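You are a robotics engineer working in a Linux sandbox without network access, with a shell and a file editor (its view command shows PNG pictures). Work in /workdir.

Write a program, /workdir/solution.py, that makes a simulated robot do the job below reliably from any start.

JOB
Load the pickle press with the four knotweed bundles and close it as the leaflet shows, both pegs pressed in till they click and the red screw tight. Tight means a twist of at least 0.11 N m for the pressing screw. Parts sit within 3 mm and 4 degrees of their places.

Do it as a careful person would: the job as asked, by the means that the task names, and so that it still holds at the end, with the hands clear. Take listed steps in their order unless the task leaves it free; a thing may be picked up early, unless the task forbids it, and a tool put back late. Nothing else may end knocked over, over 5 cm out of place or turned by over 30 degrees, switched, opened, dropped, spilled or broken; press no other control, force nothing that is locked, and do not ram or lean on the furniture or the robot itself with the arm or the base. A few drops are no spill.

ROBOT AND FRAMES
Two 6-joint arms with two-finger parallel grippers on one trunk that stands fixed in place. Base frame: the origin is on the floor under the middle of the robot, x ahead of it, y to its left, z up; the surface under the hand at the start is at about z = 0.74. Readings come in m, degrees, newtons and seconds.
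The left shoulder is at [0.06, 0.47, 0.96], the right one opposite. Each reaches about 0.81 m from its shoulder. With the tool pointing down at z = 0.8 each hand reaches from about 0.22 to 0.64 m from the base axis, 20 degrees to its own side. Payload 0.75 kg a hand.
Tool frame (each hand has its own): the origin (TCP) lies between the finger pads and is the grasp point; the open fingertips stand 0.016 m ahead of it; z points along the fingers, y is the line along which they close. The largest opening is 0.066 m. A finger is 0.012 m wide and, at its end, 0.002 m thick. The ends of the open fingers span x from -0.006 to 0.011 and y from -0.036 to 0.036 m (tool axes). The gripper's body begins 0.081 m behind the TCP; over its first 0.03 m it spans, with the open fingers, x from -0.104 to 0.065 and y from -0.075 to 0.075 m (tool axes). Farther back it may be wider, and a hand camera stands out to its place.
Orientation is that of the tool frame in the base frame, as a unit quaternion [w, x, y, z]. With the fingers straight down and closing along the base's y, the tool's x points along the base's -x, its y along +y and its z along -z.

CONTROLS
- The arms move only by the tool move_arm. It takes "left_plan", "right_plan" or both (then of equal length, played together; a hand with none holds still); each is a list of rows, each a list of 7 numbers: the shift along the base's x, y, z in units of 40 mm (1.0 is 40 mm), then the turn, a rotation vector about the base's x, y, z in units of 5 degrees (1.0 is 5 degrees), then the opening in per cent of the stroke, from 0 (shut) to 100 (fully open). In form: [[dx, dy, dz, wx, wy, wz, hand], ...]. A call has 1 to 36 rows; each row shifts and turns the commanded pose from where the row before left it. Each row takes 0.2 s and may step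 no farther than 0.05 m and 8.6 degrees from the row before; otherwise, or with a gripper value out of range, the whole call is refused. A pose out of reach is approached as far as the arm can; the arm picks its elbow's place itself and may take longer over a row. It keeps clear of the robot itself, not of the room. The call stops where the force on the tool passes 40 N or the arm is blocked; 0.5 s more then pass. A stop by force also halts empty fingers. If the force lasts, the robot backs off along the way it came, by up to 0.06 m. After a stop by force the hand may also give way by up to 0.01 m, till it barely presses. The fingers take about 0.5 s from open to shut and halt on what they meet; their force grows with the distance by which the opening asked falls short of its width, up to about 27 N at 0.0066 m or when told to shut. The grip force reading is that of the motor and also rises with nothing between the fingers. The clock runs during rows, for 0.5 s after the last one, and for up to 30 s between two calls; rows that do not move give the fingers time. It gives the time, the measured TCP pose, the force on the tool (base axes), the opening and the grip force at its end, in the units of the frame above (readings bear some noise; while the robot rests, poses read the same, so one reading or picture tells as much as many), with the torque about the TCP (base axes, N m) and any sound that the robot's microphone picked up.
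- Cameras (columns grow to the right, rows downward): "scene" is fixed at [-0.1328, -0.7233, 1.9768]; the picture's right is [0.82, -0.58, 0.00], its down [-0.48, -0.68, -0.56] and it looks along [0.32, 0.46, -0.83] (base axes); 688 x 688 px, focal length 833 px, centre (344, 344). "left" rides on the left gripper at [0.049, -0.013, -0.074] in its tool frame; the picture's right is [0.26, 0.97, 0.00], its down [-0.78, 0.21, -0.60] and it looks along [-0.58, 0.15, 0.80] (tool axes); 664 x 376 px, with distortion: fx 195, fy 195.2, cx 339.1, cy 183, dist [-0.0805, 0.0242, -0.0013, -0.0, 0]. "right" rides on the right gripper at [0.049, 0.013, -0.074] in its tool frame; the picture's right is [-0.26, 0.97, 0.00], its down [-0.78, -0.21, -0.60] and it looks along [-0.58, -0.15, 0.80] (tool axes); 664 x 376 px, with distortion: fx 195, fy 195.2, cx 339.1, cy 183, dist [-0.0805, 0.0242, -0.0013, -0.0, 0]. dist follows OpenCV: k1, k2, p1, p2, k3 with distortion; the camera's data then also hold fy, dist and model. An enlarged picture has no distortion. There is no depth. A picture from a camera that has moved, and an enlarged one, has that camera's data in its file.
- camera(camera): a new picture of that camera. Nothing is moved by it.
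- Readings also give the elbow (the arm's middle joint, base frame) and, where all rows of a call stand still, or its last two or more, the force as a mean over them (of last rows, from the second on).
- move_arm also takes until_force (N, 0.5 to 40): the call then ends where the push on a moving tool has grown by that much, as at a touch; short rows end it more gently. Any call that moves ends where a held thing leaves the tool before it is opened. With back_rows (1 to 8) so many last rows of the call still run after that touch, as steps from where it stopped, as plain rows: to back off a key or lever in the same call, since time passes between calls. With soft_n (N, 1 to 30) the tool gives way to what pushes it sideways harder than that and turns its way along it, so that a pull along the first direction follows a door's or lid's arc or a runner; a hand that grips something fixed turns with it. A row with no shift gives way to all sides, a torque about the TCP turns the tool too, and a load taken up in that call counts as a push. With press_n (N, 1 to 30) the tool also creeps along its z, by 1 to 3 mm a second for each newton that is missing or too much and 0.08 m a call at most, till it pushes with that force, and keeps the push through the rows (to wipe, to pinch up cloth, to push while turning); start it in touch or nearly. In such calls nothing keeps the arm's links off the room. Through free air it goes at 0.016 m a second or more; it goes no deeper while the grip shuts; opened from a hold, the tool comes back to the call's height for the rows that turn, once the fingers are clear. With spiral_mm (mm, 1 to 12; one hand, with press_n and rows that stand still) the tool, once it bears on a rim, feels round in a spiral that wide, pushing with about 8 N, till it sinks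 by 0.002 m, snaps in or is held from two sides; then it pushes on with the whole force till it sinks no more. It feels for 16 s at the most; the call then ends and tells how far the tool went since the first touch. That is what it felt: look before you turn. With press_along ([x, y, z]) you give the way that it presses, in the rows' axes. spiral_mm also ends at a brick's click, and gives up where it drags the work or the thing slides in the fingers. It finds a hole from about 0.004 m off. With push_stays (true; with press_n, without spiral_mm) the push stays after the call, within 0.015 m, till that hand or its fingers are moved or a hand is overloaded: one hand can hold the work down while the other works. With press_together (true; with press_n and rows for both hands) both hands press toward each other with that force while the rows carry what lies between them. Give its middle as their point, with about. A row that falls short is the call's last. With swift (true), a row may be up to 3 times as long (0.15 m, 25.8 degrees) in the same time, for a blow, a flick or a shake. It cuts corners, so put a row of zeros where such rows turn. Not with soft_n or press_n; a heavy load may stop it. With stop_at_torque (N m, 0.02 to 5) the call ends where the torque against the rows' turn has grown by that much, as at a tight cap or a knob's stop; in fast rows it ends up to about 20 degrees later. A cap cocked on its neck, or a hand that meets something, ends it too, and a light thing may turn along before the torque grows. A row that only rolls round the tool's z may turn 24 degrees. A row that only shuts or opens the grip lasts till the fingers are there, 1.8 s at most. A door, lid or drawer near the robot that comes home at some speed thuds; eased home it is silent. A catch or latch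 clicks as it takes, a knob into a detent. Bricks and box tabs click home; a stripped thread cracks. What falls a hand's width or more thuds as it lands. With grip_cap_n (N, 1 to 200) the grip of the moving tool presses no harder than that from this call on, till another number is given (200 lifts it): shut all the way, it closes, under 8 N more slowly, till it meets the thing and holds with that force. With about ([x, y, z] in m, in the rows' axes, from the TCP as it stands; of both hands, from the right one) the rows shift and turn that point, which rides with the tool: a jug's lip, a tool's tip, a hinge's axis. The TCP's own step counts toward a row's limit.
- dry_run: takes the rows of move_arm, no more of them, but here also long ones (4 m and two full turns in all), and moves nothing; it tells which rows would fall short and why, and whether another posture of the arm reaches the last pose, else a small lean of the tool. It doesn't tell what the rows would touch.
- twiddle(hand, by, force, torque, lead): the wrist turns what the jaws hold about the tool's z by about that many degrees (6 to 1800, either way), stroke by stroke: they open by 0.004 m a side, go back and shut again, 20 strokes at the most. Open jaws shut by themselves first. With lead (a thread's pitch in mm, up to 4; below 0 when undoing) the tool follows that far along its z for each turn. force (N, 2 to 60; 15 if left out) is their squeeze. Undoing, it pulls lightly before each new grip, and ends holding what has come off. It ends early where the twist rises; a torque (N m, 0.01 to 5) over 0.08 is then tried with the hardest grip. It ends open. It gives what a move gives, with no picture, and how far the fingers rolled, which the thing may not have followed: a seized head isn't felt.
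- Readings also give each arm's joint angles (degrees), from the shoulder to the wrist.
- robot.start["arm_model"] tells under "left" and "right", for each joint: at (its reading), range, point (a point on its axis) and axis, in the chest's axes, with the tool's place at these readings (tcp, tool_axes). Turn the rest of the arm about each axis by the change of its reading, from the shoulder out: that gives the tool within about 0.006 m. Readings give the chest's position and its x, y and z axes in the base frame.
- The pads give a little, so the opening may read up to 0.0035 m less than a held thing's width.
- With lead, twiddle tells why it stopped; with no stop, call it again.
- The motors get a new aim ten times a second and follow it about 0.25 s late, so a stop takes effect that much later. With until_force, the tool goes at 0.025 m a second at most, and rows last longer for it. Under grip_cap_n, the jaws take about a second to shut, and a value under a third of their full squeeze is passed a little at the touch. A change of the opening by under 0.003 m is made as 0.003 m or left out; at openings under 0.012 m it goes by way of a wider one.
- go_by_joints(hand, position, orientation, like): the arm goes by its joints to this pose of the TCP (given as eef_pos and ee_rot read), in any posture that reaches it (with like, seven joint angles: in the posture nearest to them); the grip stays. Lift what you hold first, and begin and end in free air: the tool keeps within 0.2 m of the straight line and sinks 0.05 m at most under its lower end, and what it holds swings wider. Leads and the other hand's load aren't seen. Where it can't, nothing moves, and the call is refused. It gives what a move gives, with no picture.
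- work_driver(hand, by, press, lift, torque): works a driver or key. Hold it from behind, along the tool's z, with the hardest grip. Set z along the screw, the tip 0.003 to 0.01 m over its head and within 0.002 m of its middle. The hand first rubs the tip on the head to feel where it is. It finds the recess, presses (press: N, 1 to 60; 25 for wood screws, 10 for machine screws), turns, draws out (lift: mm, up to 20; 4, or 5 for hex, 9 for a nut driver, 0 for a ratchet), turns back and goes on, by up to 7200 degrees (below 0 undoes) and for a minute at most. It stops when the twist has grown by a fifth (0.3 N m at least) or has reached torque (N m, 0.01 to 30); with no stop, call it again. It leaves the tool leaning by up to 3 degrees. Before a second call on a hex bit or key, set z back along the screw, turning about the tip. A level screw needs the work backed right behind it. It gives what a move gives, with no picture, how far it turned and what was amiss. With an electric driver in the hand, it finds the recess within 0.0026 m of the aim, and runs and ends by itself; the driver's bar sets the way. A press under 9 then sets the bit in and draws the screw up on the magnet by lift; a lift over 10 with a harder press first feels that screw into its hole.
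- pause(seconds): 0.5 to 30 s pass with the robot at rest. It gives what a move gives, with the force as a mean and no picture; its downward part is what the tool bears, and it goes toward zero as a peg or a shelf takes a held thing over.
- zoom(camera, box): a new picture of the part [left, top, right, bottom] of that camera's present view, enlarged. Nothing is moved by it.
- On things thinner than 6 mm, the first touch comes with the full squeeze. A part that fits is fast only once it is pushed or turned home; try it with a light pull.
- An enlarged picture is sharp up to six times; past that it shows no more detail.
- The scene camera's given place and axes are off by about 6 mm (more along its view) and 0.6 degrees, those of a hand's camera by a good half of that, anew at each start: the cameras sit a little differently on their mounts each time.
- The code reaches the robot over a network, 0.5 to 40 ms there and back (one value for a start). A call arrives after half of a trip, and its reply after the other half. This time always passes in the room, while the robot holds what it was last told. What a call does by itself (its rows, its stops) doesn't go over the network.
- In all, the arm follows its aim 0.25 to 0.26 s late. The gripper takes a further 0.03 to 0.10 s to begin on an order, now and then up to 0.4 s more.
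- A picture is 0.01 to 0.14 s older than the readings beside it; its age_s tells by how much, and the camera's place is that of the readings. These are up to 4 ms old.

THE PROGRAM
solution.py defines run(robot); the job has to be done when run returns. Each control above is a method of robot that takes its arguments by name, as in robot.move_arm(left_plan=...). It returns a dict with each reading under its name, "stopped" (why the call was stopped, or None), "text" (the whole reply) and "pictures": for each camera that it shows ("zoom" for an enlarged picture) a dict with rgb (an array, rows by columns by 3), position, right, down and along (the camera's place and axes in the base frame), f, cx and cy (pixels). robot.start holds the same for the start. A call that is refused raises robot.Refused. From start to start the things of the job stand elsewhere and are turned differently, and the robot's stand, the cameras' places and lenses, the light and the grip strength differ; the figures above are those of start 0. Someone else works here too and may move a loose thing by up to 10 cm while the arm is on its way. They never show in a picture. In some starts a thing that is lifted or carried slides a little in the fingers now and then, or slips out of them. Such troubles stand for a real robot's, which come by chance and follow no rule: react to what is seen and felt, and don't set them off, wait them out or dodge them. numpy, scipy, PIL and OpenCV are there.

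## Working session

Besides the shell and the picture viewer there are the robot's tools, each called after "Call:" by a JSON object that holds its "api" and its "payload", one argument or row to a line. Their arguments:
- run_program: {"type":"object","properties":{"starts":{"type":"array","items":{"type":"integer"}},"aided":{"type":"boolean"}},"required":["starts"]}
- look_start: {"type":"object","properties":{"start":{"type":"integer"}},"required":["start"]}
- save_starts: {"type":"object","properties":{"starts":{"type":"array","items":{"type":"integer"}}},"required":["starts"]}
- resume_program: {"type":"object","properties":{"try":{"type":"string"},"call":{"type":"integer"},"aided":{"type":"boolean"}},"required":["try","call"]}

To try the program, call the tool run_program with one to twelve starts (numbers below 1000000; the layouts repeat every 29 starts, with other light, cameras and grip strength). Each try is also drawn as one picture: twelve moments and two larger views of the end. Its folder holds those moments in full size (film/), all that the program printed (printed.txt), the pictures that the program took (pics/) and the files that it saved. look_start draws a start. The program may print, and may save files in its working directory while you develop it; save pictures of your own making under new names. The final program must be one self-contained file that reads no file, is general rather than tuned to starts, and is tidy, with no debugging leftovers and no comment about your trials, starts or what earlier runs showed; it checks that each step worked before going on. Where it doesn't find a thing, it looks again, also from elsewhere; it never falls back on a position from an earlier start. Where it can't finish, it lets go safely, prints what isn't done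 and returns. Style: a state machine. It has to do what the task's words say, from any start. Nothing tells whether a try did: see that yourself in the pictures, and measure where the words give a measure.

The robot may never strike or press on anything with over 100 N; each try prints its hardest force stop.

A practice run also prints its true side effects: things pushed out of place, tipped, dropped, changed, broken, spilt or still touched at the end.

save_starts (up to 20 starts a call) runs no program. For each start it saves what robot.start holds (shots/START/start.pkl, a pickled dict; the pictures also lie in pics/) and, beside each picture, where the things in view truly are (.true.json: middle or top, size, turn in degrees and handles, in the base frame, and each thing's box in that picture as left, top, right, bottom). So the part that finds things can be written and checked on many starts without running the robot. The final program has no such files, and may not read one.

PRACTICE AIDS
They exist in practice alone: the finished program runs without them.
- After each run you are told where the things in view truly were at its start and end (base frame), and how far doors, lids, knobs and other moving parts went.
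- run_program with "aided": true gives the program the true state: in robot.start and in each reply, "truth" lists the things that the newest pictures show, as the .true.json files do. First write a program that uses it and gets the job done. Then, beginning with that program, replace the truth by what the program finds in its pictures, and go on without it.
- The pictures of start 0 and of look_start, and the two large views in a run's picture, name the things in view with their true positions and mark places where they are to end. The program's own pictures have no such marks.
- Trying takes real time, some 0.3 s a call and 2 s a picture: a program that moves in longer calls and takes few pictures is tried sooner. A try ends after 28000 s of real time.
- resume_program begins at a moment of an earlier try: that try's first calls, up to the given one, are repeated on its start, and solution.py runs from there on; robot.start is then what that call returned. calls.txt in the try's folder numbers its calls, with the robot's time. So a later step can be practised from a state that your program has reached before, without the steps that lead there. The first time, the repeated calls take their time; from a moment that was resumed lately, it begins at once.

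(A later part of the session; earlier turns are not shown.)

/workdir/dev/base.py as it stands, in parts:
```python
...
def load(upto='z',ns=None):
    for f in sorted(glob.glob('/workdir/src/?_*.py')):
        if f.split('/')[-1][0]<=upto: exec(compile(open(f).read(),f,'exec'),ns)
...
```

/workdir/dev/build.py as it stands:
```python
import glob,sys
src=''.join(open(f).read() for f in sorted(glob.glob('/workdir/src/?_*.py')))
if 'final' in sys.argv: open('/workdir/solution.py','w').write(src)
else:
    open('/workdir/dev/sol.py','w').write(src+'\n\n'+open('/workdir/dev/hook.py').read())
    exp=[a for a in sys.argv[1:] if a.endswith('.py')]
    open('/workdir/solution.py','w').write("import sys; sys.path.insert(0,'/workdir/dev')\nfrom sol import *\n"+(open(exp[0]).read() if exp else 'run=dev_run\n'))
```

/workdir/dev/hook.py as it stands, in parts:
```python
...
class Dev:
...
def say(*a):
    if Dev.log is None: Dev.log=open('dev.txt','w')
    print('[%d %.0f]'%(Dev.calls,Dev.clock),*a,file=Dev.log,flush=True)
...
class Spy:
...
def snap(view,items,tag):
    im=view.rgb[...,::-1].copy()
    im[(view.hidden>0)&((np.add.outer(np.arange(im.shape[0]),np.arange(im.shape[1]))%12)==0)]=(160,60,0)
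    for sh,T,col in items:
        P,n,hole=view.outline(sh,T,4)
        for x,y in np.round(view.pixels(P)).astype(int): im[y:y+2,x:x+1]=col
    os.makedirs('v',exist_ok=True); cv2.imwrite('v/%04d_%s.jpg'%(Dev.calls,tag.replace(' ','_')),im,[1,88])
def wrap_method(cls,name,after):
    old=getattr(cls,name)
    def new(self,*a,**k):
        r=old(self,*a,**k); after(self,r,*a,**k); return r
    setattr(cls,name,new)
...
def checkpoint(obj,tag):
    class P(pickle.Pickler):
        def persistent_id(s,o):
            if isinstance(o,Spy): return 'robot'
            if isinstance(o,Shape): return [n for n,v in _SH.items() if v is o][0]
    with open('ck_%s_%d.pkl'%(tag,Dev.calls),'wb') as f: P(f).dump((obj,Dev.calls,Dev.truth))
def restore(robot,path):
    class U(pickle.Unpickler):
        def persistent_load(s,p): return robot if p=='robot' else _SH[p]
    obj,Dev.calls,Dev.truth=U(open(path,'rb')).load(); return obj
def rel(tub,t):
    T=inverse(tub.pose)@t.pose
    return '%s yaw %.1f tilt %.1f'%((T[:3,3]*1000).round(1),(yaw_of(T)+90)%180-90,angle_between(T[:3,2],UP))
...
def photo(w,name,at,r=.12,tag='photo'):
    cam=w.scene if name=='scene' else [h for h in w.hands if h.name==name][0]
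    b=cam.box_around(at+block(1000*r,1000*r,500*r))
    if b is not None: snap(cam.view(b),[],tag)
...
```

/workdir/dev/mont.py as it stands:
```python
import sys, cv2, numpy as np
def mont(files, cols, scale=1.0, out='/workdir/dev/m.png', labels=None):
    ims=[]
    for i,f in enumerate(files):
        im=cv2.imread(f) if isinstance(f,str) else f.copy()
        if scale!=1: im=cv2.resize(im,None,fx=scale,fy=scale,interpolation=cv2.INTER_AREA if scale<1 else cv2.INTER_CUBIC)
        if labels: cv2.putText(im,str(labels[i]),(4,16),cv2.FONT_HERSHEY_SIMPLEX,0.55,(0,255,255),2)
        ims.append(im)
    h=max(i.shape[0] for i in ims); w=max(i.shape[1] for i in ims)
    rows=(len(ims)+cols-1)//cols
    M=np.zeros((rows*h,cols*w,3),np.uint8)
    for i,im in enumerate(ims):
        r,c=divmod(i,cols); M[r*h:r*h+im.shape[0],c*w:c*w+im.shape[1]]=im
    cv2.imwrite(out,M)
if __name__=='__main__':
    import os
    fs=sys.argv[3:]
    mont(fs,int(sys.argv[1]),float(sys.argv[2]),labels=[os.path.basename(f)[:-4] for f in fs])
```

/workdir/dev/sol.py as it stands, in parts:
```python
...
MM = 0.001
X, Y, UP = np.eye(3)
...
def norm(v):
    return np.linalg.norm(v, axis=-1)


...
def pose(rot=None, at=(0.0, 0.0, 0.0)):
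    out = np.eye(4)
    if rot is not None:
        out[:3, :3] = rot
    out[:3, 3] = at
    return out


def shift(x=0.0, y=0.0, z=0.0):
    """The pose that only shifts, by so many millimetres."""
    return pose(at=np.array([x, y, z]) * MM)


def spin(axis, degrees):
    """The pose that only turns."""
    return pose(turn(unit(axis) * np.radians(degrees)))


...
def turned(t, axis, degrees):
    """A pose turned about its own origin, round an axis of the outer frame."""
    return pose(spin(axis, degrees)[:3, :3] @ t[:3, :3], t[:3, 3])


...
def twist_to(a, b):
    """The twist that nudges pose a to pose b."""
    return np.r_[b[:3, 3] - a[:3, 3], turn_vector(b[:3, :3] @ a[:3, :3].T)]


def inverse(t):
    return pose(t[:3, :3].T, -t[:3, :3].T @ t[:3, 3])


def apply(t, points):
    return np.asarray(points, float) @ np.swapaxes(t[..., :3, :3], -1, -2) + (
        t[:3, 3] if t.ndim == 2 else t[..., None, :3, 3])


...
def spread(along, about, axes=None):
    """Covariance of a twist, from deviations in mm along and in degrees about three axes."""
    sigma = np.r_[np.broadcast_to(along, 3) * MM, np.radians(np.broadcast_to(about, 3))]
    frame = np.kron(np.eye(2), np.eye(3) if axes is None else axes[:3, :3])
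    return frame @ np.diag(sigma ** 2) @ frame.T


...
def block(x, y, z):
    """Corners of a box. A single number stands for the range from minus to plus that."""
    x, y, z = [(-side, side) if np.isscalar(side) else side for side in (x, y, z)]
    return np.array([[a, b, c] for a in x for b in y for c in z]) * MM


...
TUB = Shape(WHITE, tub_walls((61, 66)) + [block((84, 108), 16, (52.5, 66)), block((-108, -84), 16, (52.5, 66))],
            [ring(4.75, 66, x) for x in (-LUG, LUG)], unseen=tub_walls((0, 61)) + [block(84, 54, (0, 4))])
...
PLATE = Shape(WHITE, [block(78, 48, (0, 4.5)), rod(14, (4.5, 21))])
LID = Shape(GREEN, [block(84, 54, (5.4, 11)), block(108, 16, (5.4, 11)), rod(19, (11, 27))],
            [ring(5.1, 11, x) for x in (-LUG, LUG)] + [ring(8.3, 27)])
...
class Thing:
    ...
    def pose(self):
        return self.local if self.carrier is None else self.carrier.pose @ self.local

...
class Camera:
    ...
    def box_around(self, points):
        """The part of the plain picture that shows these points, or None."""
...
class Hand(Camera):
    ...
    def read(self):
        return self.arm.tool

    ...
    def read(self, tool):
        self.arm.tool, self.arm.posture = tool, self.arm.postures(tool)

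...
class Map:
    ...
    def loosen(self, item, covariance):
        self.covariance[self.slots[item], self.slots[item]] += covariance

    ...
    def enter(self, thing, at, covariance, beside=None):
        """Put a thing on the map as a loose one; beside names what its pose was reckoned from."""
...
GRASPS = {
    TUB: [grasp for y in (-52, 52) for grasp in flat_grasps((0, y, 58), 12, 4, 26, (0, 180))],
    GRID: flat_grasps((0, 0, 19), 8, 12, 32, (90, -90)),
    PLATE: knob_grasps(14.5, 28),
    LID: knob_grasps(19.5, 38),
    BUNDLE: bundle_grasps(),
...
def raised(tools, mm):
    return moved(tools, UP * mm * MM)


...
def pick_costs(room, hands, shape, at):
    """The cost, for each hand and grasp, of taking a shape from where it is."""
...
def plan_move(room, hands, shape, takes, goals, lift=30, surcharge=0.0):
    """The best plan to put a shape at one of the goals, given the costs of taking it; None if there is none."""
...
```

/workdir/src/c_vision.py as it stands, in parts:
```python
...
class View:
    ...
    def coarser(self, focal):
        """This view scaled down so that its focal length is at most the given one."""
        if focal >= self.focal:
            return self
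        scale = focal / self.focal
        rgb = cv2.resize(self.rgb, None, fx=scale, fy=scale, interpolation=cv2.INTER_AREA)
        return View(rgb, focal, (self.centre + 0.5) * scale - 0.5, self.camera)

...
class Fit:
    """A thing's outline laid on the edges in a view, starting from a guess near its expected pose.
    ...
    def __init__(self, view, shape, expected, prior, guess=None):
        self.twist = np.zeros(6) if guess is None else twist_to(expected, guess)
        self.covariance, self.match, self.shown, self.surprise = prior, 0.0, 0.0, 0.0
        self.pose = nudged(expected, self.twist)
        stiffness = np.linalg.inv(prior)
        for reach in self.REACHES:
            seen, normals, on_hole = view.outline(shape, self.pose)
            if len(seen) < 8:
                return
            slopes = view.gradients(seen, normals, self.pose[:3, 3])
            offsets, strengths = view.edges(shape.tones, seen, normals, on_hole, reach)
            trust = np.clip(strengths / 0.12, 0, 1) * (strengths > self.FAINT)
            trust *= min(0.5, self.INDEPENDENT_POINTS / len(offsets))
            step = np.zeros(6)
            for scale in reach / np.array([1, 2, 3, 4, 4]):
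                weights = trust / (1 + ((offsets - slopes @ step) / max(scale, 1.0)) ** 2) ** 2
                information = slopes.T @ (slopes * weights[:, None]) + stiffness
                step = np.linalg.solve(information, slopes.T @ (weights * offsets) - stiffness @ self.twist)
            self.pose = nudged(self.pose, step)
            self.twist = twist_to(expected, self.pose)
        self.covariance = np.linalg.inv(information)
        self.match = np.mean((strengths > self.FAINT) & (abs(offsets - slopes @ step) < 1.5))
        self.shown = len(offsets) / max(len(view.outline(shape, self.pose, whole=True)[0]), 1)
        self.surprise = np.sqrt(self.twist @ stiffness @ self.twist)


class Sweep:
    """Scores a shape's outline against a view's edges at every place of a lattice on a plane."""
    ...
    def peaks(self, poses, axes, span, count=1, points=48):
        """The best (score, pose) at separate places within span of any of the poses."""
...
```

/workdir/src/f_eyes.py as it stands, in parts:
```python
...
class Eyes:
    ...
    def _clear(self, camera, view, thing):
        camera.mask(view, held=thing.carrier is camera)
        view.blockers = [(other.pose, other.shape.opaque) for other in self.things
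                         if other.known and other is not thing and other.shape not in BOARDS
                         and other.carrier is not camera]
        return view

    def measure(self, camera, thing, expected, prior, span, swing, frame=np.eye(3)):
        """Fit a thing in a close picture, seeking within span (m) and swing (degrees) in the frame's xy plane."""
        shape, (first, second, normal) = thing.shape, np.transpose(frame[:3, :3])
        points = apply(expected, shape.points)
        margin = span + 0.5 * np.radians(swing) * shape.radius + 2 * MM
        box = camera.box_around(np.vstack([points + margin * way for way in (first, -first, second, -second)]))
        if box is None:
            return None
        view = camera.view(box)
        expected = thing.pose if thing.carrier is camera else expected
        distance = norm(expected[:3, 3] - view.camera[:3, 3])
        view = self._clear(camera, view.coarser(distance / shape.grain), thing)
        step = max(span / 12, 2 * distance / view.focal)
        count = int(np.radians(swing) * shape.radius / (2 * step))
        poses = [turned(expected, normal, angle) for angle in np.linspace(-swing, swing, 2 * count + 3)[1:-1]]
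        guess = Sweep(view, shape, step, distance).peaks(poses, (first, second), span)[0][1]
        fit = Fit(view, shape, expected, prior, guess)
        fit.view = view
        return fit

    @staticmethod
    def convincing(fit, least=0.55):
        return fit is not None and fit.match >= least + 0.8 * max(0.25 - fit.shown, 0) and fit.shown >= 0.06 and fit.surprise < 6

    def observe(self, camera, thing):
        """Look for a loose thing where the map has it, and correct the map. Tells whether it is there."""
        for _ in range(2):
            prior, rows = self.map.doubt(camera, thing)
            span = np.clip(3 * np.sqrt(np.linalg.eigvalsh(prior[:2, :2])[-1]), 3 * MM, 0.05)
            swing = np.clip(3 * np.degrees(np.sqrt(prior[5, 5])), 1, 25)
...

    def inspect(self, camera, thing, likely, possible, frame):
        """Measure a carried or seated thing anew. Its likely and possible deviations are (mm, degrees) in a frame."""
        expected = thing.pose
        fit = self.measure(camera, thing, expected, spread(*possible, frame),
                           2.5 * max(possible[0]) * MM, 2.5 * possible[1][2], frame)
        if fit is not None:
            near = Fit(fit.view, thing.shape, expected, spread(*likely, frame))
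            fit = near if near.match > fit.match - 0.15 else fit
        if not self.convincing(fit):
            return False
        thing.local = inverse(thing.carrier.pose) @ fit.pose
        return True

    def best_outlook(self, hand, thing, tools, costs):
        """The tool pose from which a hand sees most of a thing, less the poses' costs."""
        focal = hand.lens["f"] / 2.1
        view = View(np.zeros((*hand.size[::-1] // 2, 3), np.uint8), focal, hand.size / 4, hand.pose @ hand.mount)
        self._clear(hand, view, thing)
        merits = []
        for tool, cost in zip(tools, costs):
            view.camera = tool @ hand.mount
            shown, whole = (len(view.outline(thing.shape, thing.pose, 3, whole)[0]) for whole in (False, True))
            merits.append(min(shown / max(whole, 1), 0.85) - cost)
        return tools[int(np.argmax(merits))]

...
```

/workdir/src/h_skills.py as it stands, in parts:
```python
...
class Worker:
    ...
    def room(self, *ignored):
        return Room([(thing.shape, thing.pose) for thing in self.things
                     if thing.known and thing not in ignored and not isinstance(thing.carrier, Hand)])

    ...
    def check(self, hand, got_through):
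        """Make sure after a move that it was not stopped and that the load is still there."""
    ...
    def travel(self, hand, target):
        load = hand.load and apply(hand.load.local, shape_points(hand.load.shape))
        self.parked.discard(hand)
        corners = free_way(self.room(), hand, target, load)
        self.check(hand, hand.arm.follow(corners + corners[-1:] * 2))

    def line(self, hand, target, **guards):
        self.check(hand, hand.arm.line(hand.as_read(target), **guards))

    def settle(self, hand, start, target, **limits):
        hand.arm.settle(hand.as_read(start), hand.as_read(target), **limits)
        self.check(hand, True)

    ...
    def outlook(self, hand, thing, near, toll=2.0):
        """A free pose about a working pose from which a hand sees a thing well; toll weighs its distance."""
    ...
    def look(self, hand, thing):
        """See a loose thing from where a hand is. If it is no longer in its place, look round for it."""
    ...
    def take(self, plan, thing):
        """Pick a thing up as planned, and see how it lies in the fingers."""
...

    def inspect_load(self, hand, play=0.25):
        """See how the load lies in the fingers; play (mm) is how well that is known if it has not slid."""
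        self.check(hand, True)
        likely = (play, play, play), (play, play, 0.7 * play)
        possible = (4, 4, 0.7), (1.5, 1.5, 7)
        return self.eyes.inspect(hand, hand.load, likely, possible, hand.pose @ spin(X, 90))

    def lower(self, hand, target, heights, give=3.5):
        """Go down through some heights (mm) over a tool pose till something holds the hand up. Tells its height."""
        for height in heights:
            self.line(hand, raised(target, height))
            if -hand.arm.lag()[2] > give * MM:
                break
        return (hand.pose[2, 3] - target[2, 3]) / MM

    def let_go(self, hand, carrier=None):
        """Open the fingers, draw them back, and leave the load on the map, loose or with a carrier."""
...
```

View /workdir/dev/m1.png

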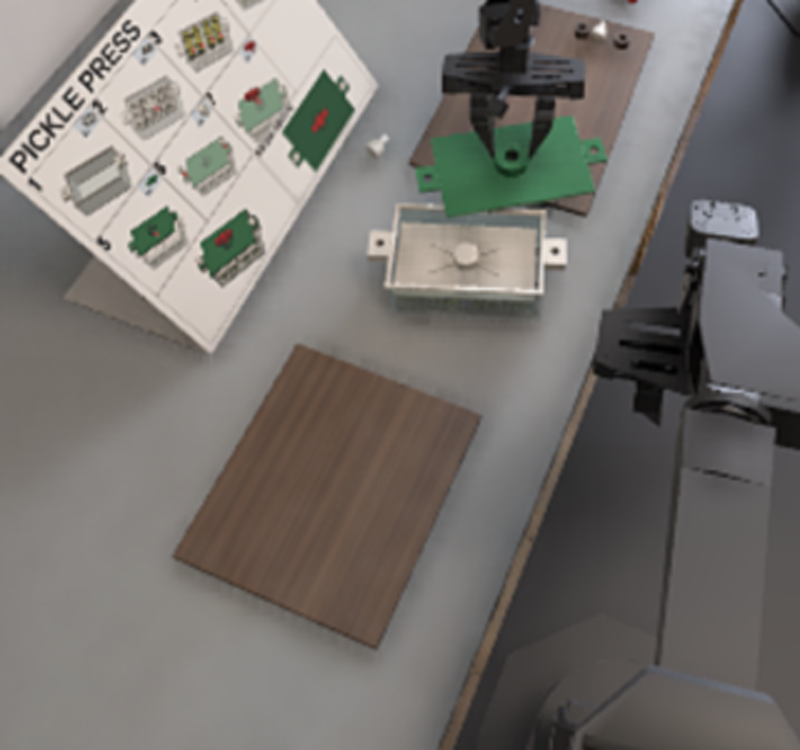

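```bash
cd /workdir
python3 - <<'EOF'
import re
p='/workdir/src/f_eyes.py'; s=open(p).read()
old=s[s.index("    def measure("):s.index("    @staticmethod\n    def convincing")]
new='''    def picture(self, camera, thing, poses, margin):
        """A close view that shows a thing at any of some poses and a margin (m) round it, or None."""
        points = apply(np.array(poses), block(*np.array([thing.shape.points.min(0), thing.shape.points.max(0)]).T / MM))
        box = camera.box_around((points.reshape(-1, 1, 3) + margin * np.array([X, -X, Y, -Y])).reshape(-1, 3))
        if box is None:
            return None
        view = camera.view(box)
        distance = norm(poses[0][:3, 3] - view.camera[:3, 3])
        return self._clear(camera, view.coarser(distance / thing.shape.grain), thing)

    @staticmethod
    def seek(view, shape, poses, span, axes=(X, Y)):
        """The pose that suits a view best, among some poses shifted by up to span along two axes."""
        distance = norm(poses[0][:3, 3] - view.camera[:3, 3])
        step = max(span / 12, 2 * distance / view.focal)
        return Sweep(view, shape, step, distance).peaks(poses, axes, span)[0][1]

    def measure(self, camera, thing, expected, prior, span, swing):
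        """Fit a thing in a close picture, seeking it within span (m) and swing (degrees) on the level."""
        count = int(np.radians(swing) * thing.shape.radius / max(span / 6, 2 * MM))
        poses = [turned(expected, UP, angle) for angle in np.linspace(-swing, swing, 2 * count + 3)[1:-1]]
        view = self.picture(camera, thing, poses, span + 2 * MM)
        return view and Fit(view, thing.shape, expected, prior, self.seek(view, thing.shape, poses, span))

'''
s=s.replace(old,new)
old=s[s.index("    def inspect("):s.index("    def best_outlook")]
new='''    def inspect(self, camera, thing, likely, possible):
        """Measure anew a thing that sits in another. Its likely and possible deviations are (mm, degrees)."""
        expected, frame = thing.pose, thing.carrier.pose
        fit = self.measure(camera, thing, expected, spread(*possible, frame),
                           2.5 * max(possible[0]) * MM, 2.5 * possible[1][2])
        if fit is not None:
            near = Fit(fit.view, thing.shape, expected, spread(*likely, frame))
            fit = near if near.match > fit.match - 0.15 else fit
        if not self.convincing(fit):
            return False
        thing.local = inverse(frame) @ fit.pose
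        return True

    def inspect_load(self, hand, play):
        """See how the load lies in the fingers; play (mm, degrees) is how well that is known if it has not slid."""
        thing, shape = hand.load, hand.load.shape
        view = self.picture(hand, thing, [thing.pose], 8 * MM + 0.2 * shape.radius)
        expected, tool = thing.pose, hand.pose
        fit = Fit(view, shape, expected, spread(play, play))
        if fit.match < 0.85:
            pinch = tool @ shift(2.6, 0, 10)
            yaws = range(-25, 26, 5) if shape in (PLATE, LID) else [0]
            poses = [pinch @ spin(Y, pitch) @ inverse(pinch) @ expected @ spin(UP, yaw)
                     for pitch in range(-24, 25, 6) for yaw in yaws]
            guess = self.seek(view, shape, poses, 9 * MM, tool[:3, ::2].T[:2])
            slid = Fit(view, shape, guess, spread((3, 0.7, 3), (1.5, 4, 1.5), tool) + spread(0, (0, 0, 3), guess))
            fit = slid if slid.match > fit.match + 0.15 else fit
        if not self.convincing(fit):
            return False
        thing.local = inverse(tool) @ fit.pose
        return True

'''
s=s.replace(old,new)
open(p,'w').write(s)
p='/workdir/src/c_vision.py'; s=open(p).read()
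s=s.replace("        self.twist = np.zeros(6) if guess is None else twist_to(expected, guess)\n","        self.view, self.twist = view, np.zeros(6) if guess is None else twist_to(expected, guess)\n")
open(p,'w').write(s)
p='/workdir/src/h_skills.py'; s=open(p).read()
old=s[s.index("    def inspect_load("):s.index("    def lower")]
new='''    def inspect_load(self, hand, play=0.25):
        self.check(hand, True)
        return self.eyes.inspect_load(hand, play)

'''
s=s.replace(old,new)
open(p,'w').write(s)
p='/workdir/dev/hook.py'; s=open(p).read()
s+='''
def _il(self,r,h,play):
    if Dev.keep: snap(Dev.lastview,[(h.load.shape,h.load.pose,(0,0,255))],'held_'+h.load.name)
def _pic(self,r,*a): Dev.lastview=r
wrap_method(Eyes,'picture',_pic); wrap_method(Eyes,'inspect_load',_il)
'''
open(p,'w').write(s)
EOF
cat > dev/x4.py <<'EOF'
def run(robot):
    robot=Spy(robot); w=restore(robot,'/workdir/runs/021_start4/ck_plate_274.pkl'); N=w.N
    t=N['lid']; tub=N['tub']; room=w.room(t); entry=6
    seats=np.array([shift(z=60.6)@spin(UP,a) for a in (0,180)])
    p=plan_move(room,w.hands,t.shape,pick_costs(room,w.hands,t.shape,t.pose),tub.pose@seats,entry+30,np.array([g.cost for g in GRASPS[t.shape]]))
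    h=p.hand; seat=inverse(tub.pose)@p.goal
    w.take(p,t); w.inspect_load(h,.7)
    tgt=lambda mm=0: raised(tub.pose@seat@inverse(t.local),mm)
    w.travel(h,w.outlook(h,tub,tgt(entry+25))); w.inspect_load(h); w.look(h,tub)
    w.travel(h,tgt(entry+30)); w.settle(h,tgt(entry+30),tgt(entry+16),tries=1); w.inspect_load(h); say(w.eyes.observe(h,tub))
    photo(w,'scene',t.pose[:3,3],.12)
    w.settle(h,tgt(entry+26),tgt(entry+10))
    for x in (10,6,4,2,0,-2,-4):
        w.line(h,tgt(x)); say('held',rel(tub,t))
    photo(w,h.name,t.pose[:3,3],.1); photo(w,'scene',t.pose[:3,3],.1)
    w.let_go(h,tub); t.local[2,3]=seat[2,3]
    w.travel(h,w.outlook(h,t,h.pose)); say(w.eyes.observe(h,tub))
    w.eyes.inspect(h,t,((2,2,.7),(1,1,2)),((3,3,3),(3,3,4))); say('PLACED',t.name,rel(tub,t))
    say(Dev.truth[LID]);say(Dev.truth[TUB])
    checkpoint(w,'lid')
EOF
python3 dev/build.py dev/x4.py
```

```text
(no output)
```

Call:
{"api": "resume_program", "payload": {
  "try": "021_start4",
  "call": 274,
  "aided": true
}}

```text
start 4: the program crashed; ended at 417 s after 14 calls; force stops 0; side effects: none; picture: runs/023_start4/film.png
truly, at the start (base frame, m): pickle press tub middle [0.409, 0.067, 0.773], turned -143.0 degrees; drain grid middle [0.391, 0.267, 0.761], turned 0.0 degrees; knotweed bundle middle [0.306, 0.415, 0.762], turned 11.0 degrees; knotweed bundle middle [0.364, 0.394, 0.762], turned -2.0 degrees; knotweed bundle middle [0.418, 0.39, 0.762], turned 1.0 degrees; knotweed bundle middle [0.507, 0.439, 0.761], turned 131.0 degrees; pressing plate middle [0.368, -0.116, 0.758], turned 2.0 degrees; pickle press lid middle [0.387, -0.248, 0.761], turned 3.0 degrees; locking peg middle [0.348, -0.361, 0.758], turned -87.0 degrees; locking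 peg middle [0.539, -0.077, 0.75], turned -104.0 degrees; pressing screw middle [0.337, -0.459, 0.753], turned 33.0 degrees; pickle press board middle [0.386, -0.232, 0.754], turned -87.0 degrees; knotweed bundle board middle [0.391, 0.329, 0.744], turned -90.0 degrees; pickle press leaflet middle [0.679, 0.041, 0.873], turned -89.0 degrees
truly, at the end (base frame, m): pickle press tub middle [0.361, 0.053, 0.773], turned -161.0 degrees; drain grid middle [0.359, 0.054, 0.757], turned -161.0 degrees; knotweed bundle middle [0.381, 0.06, 0.762], turned 19.0 degrees; knotweed bundle middle [0.418, 0.069, 0.762], turned -159.0 degrees; knotweed bundle middle [0.339, 0.047, 0.762], turned -161.0 degrees; pressing plate middle [0.363, 0.055, 0.786], turned 19.0 degrees; pickle press lid middle [0.384, -0.249, 0.761], turned 2.0 degrees; locking peg middle [0.346, -0.361, 0.758], turned -177.0 degrees; locking peg middle [0.539, -0.077, 0.75], turned -104.0 degrees; pressing screw middle [0.337, -0.459, 0.753], turned 33.0 degrees; pickle press board middle [0.386, -0.232, 0.754], turned -87.0 degrees; blue tea bowl middle [0.373, -0.638, 0.763], turned -90.0 degrees; pickle press leaflet middle [0.679, 0.041, 0.873], turned -89.0 degrees; knotweed bundle board middle [0.391, 0.329, 0.744], turned -90.0 degrees; blue tea bowl middle [0.277, -0.67, 0.763], turned -90.0 degrees
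Traceback (most recent call last):
  File "solution.py", line 9, in run
    w.take(p,t); w.inspect_load(h,.7)
    ~~~~~~^^^^^
  File "/workdir/dev/sol.py", line 1441, in new
    r=old(self,*a,**k); after(self,r,*a,**k); return r
  File "/workdir/dev/sol.py", line 1363, in take
    self.line(hand, raised(hand.pose, 25))
    ~~~~~~~~~^^^^^^^^^^^^^^^^^^^^^^^^^^^^^
  File "/workdir/dev/sol.py", line 1441, in new
    r=old(self,*a,**k); after(self,r,*a,**k); return r
  File "/workdir/dev/sol.py", line 1276, in line
    self.check(hand, hand.arm.line(hand.as_read(target), **guards))
    ~~~~~~~~~~^^^^^^^^^^^^^^^^^^^^^^^^^^^^^^^^^^^^^^^^^^^^^^^^^^^^^
  File "/workdir/dev/sol.py", line 1262, in check
    raise Setback(f"the {load.name} slipped out of the fingers")
sol.Setback: the lid slipped out of the fingers
```

```bash
cd /workdir; sed -n '18,200p' runs/023_start4/dev.txt | cut -c1-230; python3 dev/mont.py 3 0.6 $(ls runs/023_start4/v/*.jpg | tail -9)
```

```text
(no output)
```

View /workdir/dev/m.png

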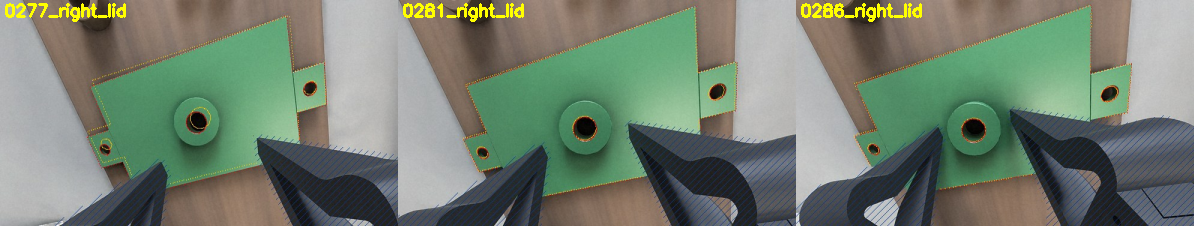

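```bash
cd /workdir; cut -c1-230 runs/023_start4/dev.txt; cat runs/023_start4/printed.txt | head; grep -n "w [0-9]" runs/021_start4/dev.txt | awk '{print $1,$2,$NF}' | tr '\n' ' '
```

```text
[275 393] KEY left_mean force [0.21, -0.52, 0.03]
[275 393] KEY right_mean force [6.28, 8.17, -1.19]
[275 393] KEY right joints allow a turn about the tool's z of [60.0, -290.0]
[275 393] grip right 56.0 -> 55.8 0.1
[276 400] travel right [ 0.39 -0.22  0.84] q [ 45.  51.  85. -16.  68. -43.] bias [ 1.7 -3.1  3.5  1.5  3.6 -2.6]
[277 400]  measure right lid span 16/4 match 0.98 shown 0.88 surp 2.1 [2.9 3.1 3.5 0.6 1.7 1.1] err [2.6 1.5 4. ] yaw 1.0
[278 402] travel right [ 0.39 -0.23  0.82] q [ 43.  49.  86. -15.  65. -45.] bias [-2.2 -4.5 -0.   1.1  2.1 -3.5]
[280 406] settle right lag [ 0.2 -0.2 -0.3] trim [ 0.5  0.2  0.5 -1.5 -1.2  1.6]
[281 406]  measure right lid span 3/1 match 0.98 shown 0.84 surp 1.4 [-0.4  0.6  0.5 -0.   0.4  0.3] err [ 0.4 -0.3  1.1] yaw 0.3
[284 412] settle right lag [-0.2 -0.6  0.3] trim [ 0.5  0.1  0.4 -1.6 -1.3  1.6]
[285 414] line right [ 386.4 -243.   776.9] lag [ 1.1 -0.3 -0.5] F [0.9 1.  1.8] w 55.8
[286 414]  measure right lid span 3/1 match 1.00 shown 0.80 surp 1.4 [-0.1  0.5 -0.2 -0.   0.3  0.3] err [ 0.6 -0.2  0.4] yaw 0.3
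[287 415] grip right 0.0 -> 37.4 34.1
[288 417] STOP stopped in row 5 (right hand): the held thing left the tool; the commanded pose is now the measured one
[288 417] KEY stopped in row 5 (right hand) the held thing left the tool; the commanded pose is now the measured one
Traceback (most recent call last):
  File "solution.py", line 9, in run
    w.take(p,t); w.inspect_load(h,.7)
    ~~~~~~^^^^^
  File "/workdir/dev/sol.py", line 1441, in new
    r=old(self,*a,**k); after(self,r,*a,**k); return r
7:[98 139] 0.4 10:[102 144] 0.2 12:[105 150] 35.1 13:[106 150] 0.2 15:[108 153] 26.5 17:[109 153] 0.5 22:[112 160] 0.3 25:[115 164] 0.3 28:[117 168] 26.5 29:[118 170] 26.5 30:[119 172] 26.5 31:[120 173] 26.5 32:[121 175] 26.5 36:[125 178] 32.4 38:[127 179] 0.3 41:[128 179] 0.3 45:[131 190] 0.1 48:[135 196] 0.2 50:[137 200] 35.5 51:[138 200] 0.1 53:[140 203] 26.5 60:[144 208] 1.2 66:[153 224] 25.7 70:[157 228] 32.8 72:[159 229] 0.4 74:[160 229] 0.3 75:[160 229] 0.6 84:[172 254] 41.7 87:[175 257] 27.3 89:[176 257] 0.2 92:[178 261] 0.5 94:[179 261] 0.5 97:[182 265] 0.5 100:[188 277] 27.3 101:[189 279] 27.3 102:[190 281] 27.3 103:[191 282] 27.3 104:[192 284] 27.3 108:[196 287] 34.3 110:[198 288] 0.5 117:[202 296] 0.1 120:[206 301] 0.1 122:[209 307] 42.5 123:[210 307] 0.1 125:[212 310] 27.7 127:[213 310] 3.3 130:[215 315] 2.6 132:[216 315] 0.8 135:[219 319] 0.3 138:[223 327] 27.7 139:[224 328] 27.7 140:[225 330] 27.7 141:[226 331] 27.7 142:[227 333] 27.7 146:[231 336] 33.5 148:[233 338] 0.5 150:[234 338] 0.3 153:[236 340] 0.3 154:[237 340] 0.1 155:[237 340] 0.6 156:[238 340] 0.1 159:[239 340] 0.2 160:[240 340] 0.5 163:[241 340] 1.0 169:[245 354] 4.2 172:[249 360] 0.8 174:[251 364] 46.0 175:[252 364] 0.9 177:[254 367] 26.9 179:[255 367] 0.7 190:[267 386] 26.9 194:[271 390] 32.0 196:[273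 391] 0.5 198:[274 391] 0.2 199:[274 391] 0.7 
```

```bash
cd /workdir; python3 - <<'EOF'
s=open('dev/x4.py').read()
s=s.replace("""    w.take(p,t); w.inspect_load(h,.7)
""","""    at=t.pose
    for _ in range(3):
        try: w.take(p,t); break
        except Setback as e:
            say('SETBACK',e); w.map.enter(t,at,spread((8,8,1),(1,1,8))); w.line(h,raised(h.pose,30))
    w.inspect_load(h,.7)
""")
open('dev/x4.py','w').write(s)
EOF
python3 dev/build.py dev/x4.py
```

```text
(no output)
```

Call:
{"api": "resume_program", "payload": {
  "try": "021_start4",
  "call": 274,
  "aided": true
}}

```text
start 4: the program ran to its end; ended at 450 s after 39 calls; force stops 0; side effects: none; picture: runs/024_start4/film.png
truly, at the start (base frame, m): pickle press tub middle [0.409, 0.067, 0.773], turned -143.0 degrees; drain grid middle [0.391, 0.267, 0.761], turned 0.0 degrees; knotweed bundle middle [0.306, 0.415, 0.762], turned 11.0 degrees; knotweed bundle middle [0.364, 0.394, 0.762], turned -2.0 degrees; knotweed bundle middle [0.418, 0.39, 0.762], turned 1.0 degrees; knotweed bundle middle [0.507, 0.439, 0.761], turned 131.0 degrees; pressing plate middle [0.368, -0.116, 0.758], turned 2.0 degrees; pickle press lid middle [0.387, -0.248, 0.761], turned 3.0 degrees; locking peg middle [0.348, -0.361, 0.758], turned -87.0 degrees; locking peg middle [0.539, -0.077, 0.75], turned -104.0 degrees; pressing screw middle [0.337, -0.459, 0.753], turned 33.0 degrees; pickle press board middle [0.386, -0.232, 0.754], turned -87.0 degrees; knotweed bundle board middle [0.391, 0.329, 0.744], turned -90.0 degrees; pickle press leaflet middle [0.679, 0.041, 0.873], turned -89.0 degrees
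truly, at the end (base frame, m): pickle press tub middle [0.362, 0.053, 0.773], turned -161.0 degrees; drain grid middle [0.36, 0.054, 0.757], turned -161.0 degrees; knotweed bundle middle [0.382, 0.061, 0.762], turned 19.0 degrees; knotweed bundle middle [0.34, 0.048, 0.762], turned -161.0 degrees; pressing plate middle [0.363, 0.055, 0.786], turned 19.0 degrees; pickle press lid middle [0.362, 0.056, 0.817], turned -162.0 degrees; locking peg middle [0.346, -0.361, 0.758], turned -177.0 degrees; locking peg middle [0.539, -0.077, 0.75], turned -104.0 degrees; pressing screw middle [0.337, -0.459, 0.753], turned 33.0 degrees; pickle press board middle [0.386, -0.232, 0.754], turned -87.0 degrees; pickle press leaflet middle [0.679, 0.041, 0.873], turned -89.0 degrees; knotweed bundle board middle [0.391, 0.329, 0.744], turned -90.0 degrees
```

```bash
cd /workdir; sed -n '12,200p' runs/024_start4/dev.txt | cut -c1-230; python3 dev/mont.py 3 0.6 $(ls runs/024_start4/v/*.jpg | tail -9)
```

```text
[285 412]  measure right lid span 3/1 match 1.00 shown 0.81 surp 1.0 [-0.1  0.2 -0.1  0.   0.2  0.3] err [ 0.7 -0.5  0.5] yaw 0.3
[286 413] grip right 0.0 -> 37.4 32.8
[287 415] line right [ 386.5 -244.2  798.4] lag [1.6 1.2 2.8] F [-0.2  0.2 -5.7] w 37.4
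[287 415] TOOK lid right yaw lean roll 90 18 0 cost 1.0
[288 415] inhand True [ 0.1  0.   0.  -0.  -0.3 -0.1]
[289 423] travel right [0.42 0.03 0.86] q [ 50.  18.  20.  12.  80. 117.] bias [-2.2 -5.2 -0.2  1.3  1.9 -3.8]
[290 423] inhand True [-0.2 -0.1  0.1  0.  -0.3 -0.1]
[291 423]  measure right tub span 16/4 match 0.81 shown 0.42 surp 1.8 [ 1.  -0.2 -5.9 -0.9 -1.  -1.4] err [ 0.4  0.1 -7. ] yaw -1.2
[292 425] travel right [0.36 0.05 0.86] q [ 57.  25.  35.   9.  71. 124.] bias [-1.  -5.1  3.7  2.   2.8 -2.5]
[293 427] settle right lag [ 0.3  1.8 11.9] trim [-0.4  1.4  0.9  1.6 -1.3 -1. ]
[294 427] inhand True [ 0.1 -0.1 -0.  -0.1 -0.1 -0. ]
[295 427]  measure right tub span 4/2 match 0.00 shown 0.00 surp 0.0 [-4.2 -4.2  0.  -0.  -0.  -0.8] err [-4.9 -3.9 -1.4] yaw -0.7
[295 427] False
[299 434] settle right lag [-0.3  0.2  1.1] trim [-0.4  0.7  0.2  1.7 -0.7 -1.3]
[300 436] line right [362.9  48.  838.4] lag [-0.7 -0.  -1. ] F [0.3 2.4 1.5] w 37.4
[300 436] held [ 0.5 -0.2 71.6] yaw 0.1 tilt 0.2
[301 437] line right [362.   48.  834.4] lag [ 0.2 -0.  -1. ] F [0.4 1.5 3.6] w 37.4
[301 437] held [-0.3  0.1 67.6] yaw -0.1 tilt 0.3
[302 439] line right [361.9  48.3 833.8] lag [ 0.3 -0.3 -2.4] F [-1.1 -0.9  6.4] w 37.4
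[302 439] held [-0.3  0.4 67. ] yaw -0.0 tilt 0.2
[303 440] line right [361.9  48.5 833.4] lag [ 0.3 -0.5 -4. ] F [-3.6 -1.7  5.2] w 37.4
[303 440] held [-0.2  0.6 66.6] yaw -0.0 tilt 0.1
[304 442] line right [362.1  50.2 833.2] lag [ 0.1 -2.2 -5.8] F [-1.  -1.8  9.9] w 37.4
[304 442] held [ 0.8  2.3 66.4] yaw 0.1 tilt 0.4
[305 443] line right [362.2  50.5 833.3] lag [ 0.  -2.5 -7.9] F [ 0.6 -0.5  9.7] w 37.4
[305 443] held [ 0.9  2.7 66.5] yaw 0.2 tilt 0.7
[306 445] line right [362.4  51.2 833.4] lag [ -0.2  -3.2 -10. ] F [-1.6 -2.6 11.3] w 37.4
[306 445] held [ 1.4  3.3 66.6] yaw -0.0 tilt 0.7
[309 446] grip right 42.0 -> 42.1 0.0
[310 448] line right [365.1  39.1 870.5] lag [ 1.1 -0.9  5.2] F [ 0.6  1.  -3.4] w 42.5
[311 449] travel right [0.36 0.04 0.87] q [ 55.  29.  38.  13.  71. 120.] bias [-1.  -5.1  3.7  2.   2.8 -2.5]
[312 449]  measure right tub span 5/2 match 0.13 shown 0.50 surp 2.8 [ 1.6 -2.8  5.   0.2 -0.9 -0.6] err [-0.1 -2.5  3.6] yaw -0.4
[312 449] False
[313 449]  measure right lid span 8/10 match 0.98 shown 0.85 surp 1.7 [-0.5 -1.4  3.1  3.6  0.6 -1.6] err [-2.6  0.2 -1.2] yaw -0.4
[313 449] PLACED lid [ 0.1  3.  63.7] yaw -1.6 tilt 4.4
[313 449] [{'name': 'pickle press lid', 'centre': [0.362, 0.056, 0.817], 'size': [0.216, 0.108, 0.027], 'yaw': -162.0, 'tilt': 3, 'foot_top_z': [0.8, 0.834]}]
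[313 449] [{'name': 'pickle press tub', 'centre': [0.362, 0.053, 0.773], 'size': [0.216, 0.108, 0.066], 'yaw': -161.0, 'tilt': 0, 'foot_top_z': [0.74, 0.806]}]
```

View /workdir/dev/m.png

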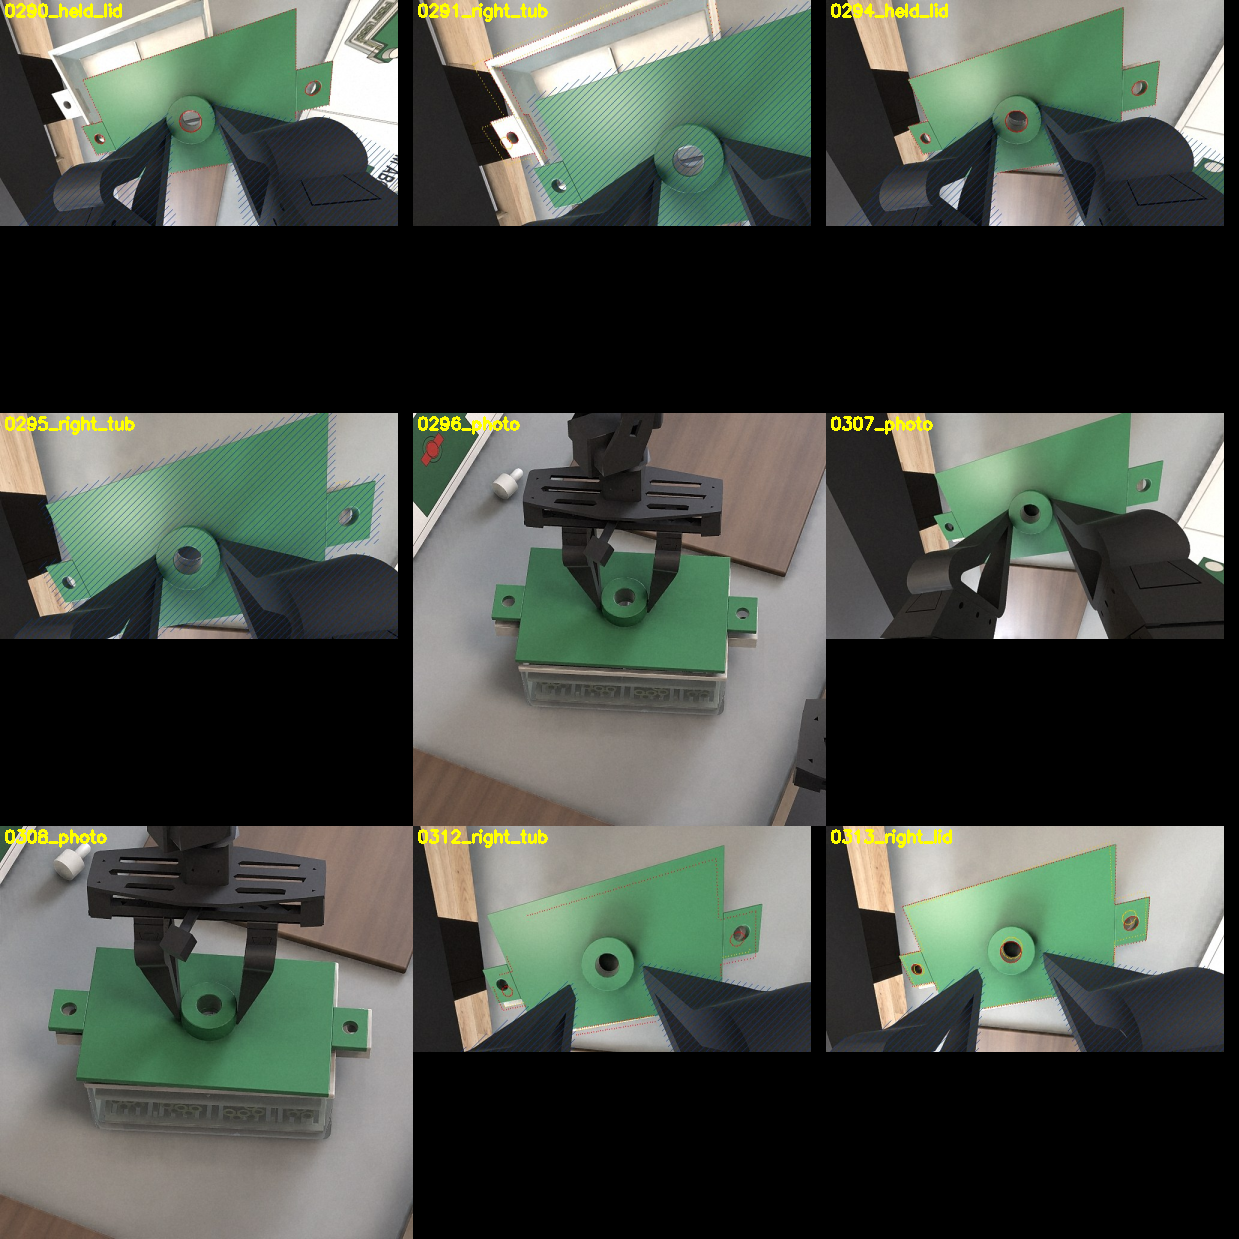

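```bash
cd /workdir; cat > dev/x4.py <<'EOF'
def run(robot):
    robot=Spy(robot); w=restore(robot,'/workdir/runs/021_start4/ck_plate_274.pkl'); N=w.N
    t=N['lid']; tub=N['tub']; room=w.room(t); entry=6
    seats=np.array([shift(z=60.6)@spin(UP,a) for a in (0,180)])
    p=plan_move(room,w.hands,t.shape,pick_costs(room,w.hands,t.shape,t.pose),tub.pose@seats,entry+30,np.array([g.cost for g in GRASPS[t.shape]]))
    h=p.hand; seat=inverse(tub.pose)@p.goal
    at=t.pose
    for _ in range(3):
        try: w.take(p,t); break
        except Setback as e:
            say('SETBACK',e); w.map.enter(t,at,spread((8,8,1),(1,1,8))); w.line(h,raised(h.pose,30))
    w.inspect_load(h,.7)
    errs=[(1.2,1.2,1),(-1.2,-1.2,-1),(1.2,-1.2,1),(-1.2,1.2,-1),(0,0,0)]
    for ex,ey,ea in errs:
        E=shift(ex,ey)@spin(UP,ea)
        sx,sy,_=np.sign(-apply(inverse(tub.pose@seat),h.arm.shoulder)); c=shift(79.5*sx,49.5*sy)
        def P(k,o,z): return tub.pose@seat@E@c@shift(o*sx,o*sy,z)@spin(X,-5*sy*k)@spin(Y,3*sx*k)@inverse(c)@inverse(t.local)
        w.travel(h,w.outlook(h,tub,P(0,0,32))); w.inspect_load(h); w.map.loosen(tub,spread((3,3,0),(0,0,1.5))); w.look(h,tub)
        w.travel(h,P(1,-3,32)); w.inspect_load(h)
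        w.settle(h,P(1,-3,30),P(1,-3,15),within=MM)
        for a in ((1,-3,1),(1,1.5,.5),(0,3.5,-1.5),(0,3.5,-3)):
            w.line(h,P(*a)); say('held',rel(tub,t))
        photo(w,'scene',t.pose[:3,3],.1); say('TRUE',[(x['centre'],x['yaw'],x['tilt']) for x in Dev.truth[LID]+Dev.truth[TUB]])
        if ex: w.line(h,raised(h.pose,40))
    w.let_go(h,tub); t.local[2,3]=seat[2,3]
    w.travel(h,w.outlook(h,t,h.pose))
    w.eyes.inspect(h,t,((2,2,.7),(1,1,2)),((3,3,3),(3,3,4))); say('PLACED',t.name,rel(tub,t))
    say(Dev.truth[LID]);say(Dev.truth[TUB])
    checkpoint(w,'lid')
EOF
python3 dev/build.py dev/x4.py
```

```text
(no output)
```

Call:
{"api": "resume_program", "payload": {
  "try": "021_start4",
  "call": 274,
  "aided": true
}}

```text
start 4: the program crashed; ended at 445 s after 32 calls; force stops 0; side effects: pickle lid is still touched; picture: runs/025_start4/film.png
truly, at the start (base frame, m): pickle press tub middle [0.409, 0.067, 0.773], turned -143.0 degrees; drain grid middle [0.391, 0.267, 0.761], turned 0.0 degrees; knotweed bundle middle [0.306, 0.415, 0.762], turned 11.0 degrees; knotweed bundle middle [0.364, 0.394, 0.762], turned -2.0 degrees; knotweed bundle middle [0.418, 0.39, 0.762], turned 1.0 degrees; knotweed bundle middle [0.507, 0.439, 0.761], turned 131.0 degrees; pressing plate middle [0.368, -0.116, 0.758], turned 2.0 degrees; pickle press lid middle [0.387, -0.248, 0.761], turned 3.0 degrees; locking peg middle [0.348, -0.361, 0.758], turned -87.0 degrees; locking peg middle [0.539, -0.077, 0.75], turned -104.0 degrees; pressing screw middle [0.337, -0.459, 0.753], turned 33.0 degrees; pickle press board middle [0.386, -0.232, 0.754], turned -87.0 degrees; knotweed bundle board middle [0.391, 0.329, 0.744],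 turned -90.0 degrees; pickle press leaflet middle [0.679, 0.041, 0.873], turned -89.0 degrees
truly, at the end (base frame, m): pickle press tub middle [0.361, 0.053, 0.773], turned -161.0 degrees; drain grid middle [0.359, 0.054, 0.757], turned -161.0 degrees; knotweed bundle middle [0.381, 0.06, 0.762], turned 19.0 degrees; knotweed bundle middle [0.339, 0.047, 0.762], turned -161.0 degrees; pressing plate middle [0.363, 0.055, 0.786], turned 19.0 degrees; pickle press lid middle [0.423, 0.03, 0.852], turned -162.0 degrees; locking peg middle [0.346, -0.361, 0.758], turned -177.0 degrees; pressing screw middle [0.337, -0.459, 0.753], turned 33.0 degrees; pickle press leaflet middle [0.679, 0.041, 0.873], turned -89.0 degrees; pickle press board middle [0.386, -0.232, 0.754], turned -87.0 degrees; knotweed bundle board middle [0.391, 0.329, 0.744], turned -90.0 degrees
Traceback (most recent call last):
  File "solution.py", line 21, in run
    w.travel(h,P(1,-3,32)); w.inspect_load(h)
    ~~~~~~~~^^^^^^^^^^^^^^
  File "/workdir/dev/sol.py", line 1441, in new
    r=old(self,*a,**k); after(self,r,*a,**k); return r
  File "/workdir/dev/sol.py", line 1272, in travel
    corners = free_way(self.room(), hand, target, load)
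  File "/workdir/dev/sol.py", line 1219, in free_way
    raise Setback(f"the {arm.side} arm cannot reach there")
sol.Setback: the right arm cannot reach there
```

```bash
cd /workdir; sed -n '14,200p' runs/025_start4/dev.txt | grep -v travel| cut -c1-200
```

```text
[286 413] line right [ 382.2 -245.2  797.5] lag [4.  1.6 3.4] F [ 2.1  1.5 -4.7] w 37.4
[286 413] TOOK lid right yaw lean roll 90 18 0 cost 1.0
[287 413] inhand True [-0.3  0.1 -0.3 -0.2 -0.5 -0.2]
[289 421] inhand True [-0.6  0.  -0.3 -0.2 -0.5 -0.2]
[290 421]  measure right tub span 19/6 match 0.78 shown 0.25 surp 1.2 [-4.2 -4.8 -1.6 -0.2  0.5 -0.5] err [-4.9 -4.5 -2.7] yaw -0.3
[292 423] inhand True [-0.6  0.  -0.3 -0.2 -0.4 -0.2]
[297 434] settle right lag [-0.5 -0.7 -2.9] trim [-0.3  1.4  1.1  1.4 -1.4 -0.7]
[298 436] line right [359.4  45.6 839.9] lag [-0.4 -0.3 -2.6] F [0.6 3.  1.5] w 37.4
[298 436] held [-3.4 -3.5 72.7] yaw 0.9 tilt 5.6
[299 438] line right [362.7  50.7 839.3] lag [-1.   0.3 -2.5] F [ -7.3 -11.2  -1.5] w 37.4
[299 438] held [ 1.3  0.1 72.1] yaw 0.1 tilt 6.0
[300 440] line right [362.3  49.6 826.9] lag [ 0.1  0.6 -0.9] F [5.6 7.3 0.5] w 37.4
[300 440] held [ 2.   1.6 60. ] yaw 0.0 tilt 0.4
[301 441] line right [362.4  49.6 826.9] lag [ 0.   0.6 -2.4] F [-2.9 -2.3  3.2] w 37.4
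[301 441] held [ 2.   1.6 60. ] yaw 0.0 tilt 0.4
[302 441] TRUE [([0.362, 0.054, 0.816], -161.0, 2), ([0.361, 0.053, 0.773], -161.0, 0)]
[303 443] line right [361.   49.1 860.9] lag [1.4 0.5 6. ] F [ 0.5  1.5 -5.5] w 37.4
[305 445] inhand True [-0.5 -0.2 -0.5 -1.7  0.4  0.2]
[306 445]  measure right tub span 10/5 match 0.94 shown 0.42 surp 3.3 [ 5.8  4.2 -5.5 -0.5 -1.8 -1. ] err [ 4.   3.2 -6.7] yaw -1.2
```

```bash
cd /workdir; grep travel runs/025_start4/dev.txt; python3 dev/mont.py 3 0.7 runs/025_start4/v/0290* runs/025_start4/v/0306* runs/025_start4/v/0302*
```

```text
[276 400] travel right [ 0.39 -0.22  0.84] q [ 45.  51.  85. -15.  68. -43.] bias [ 1.7 -3.1  3.5  1.5  3.6 -2.6]
[278 402] travel right [ 0.39 -0.23  0.82] q [ 43.  49.  85. -15.  65. -45.] bias [-2.2 -4.5  0.1  1.1  2.1 -3.5]
[288 421] travel right [0.38 0.01 0.89] q [ 53.  34.  44.  12.  71. 117.] bias [-2.1 -5.2 -0.3  1.3  1.8 -3.8]
[291 423] travel right [0.36 0.04 0.87] q [ 57.  22.  26.   8.  83. 125.] bias [-0.1 -2.3  1.   1.6  1.4 -3.6]
[304 445] travel right [0.42 0.03 0.86] q [ 49.  22.  25.  14.  78. 116.] bias [-0.1 -2.3  1.   1.6  1.4 -3.6]
```

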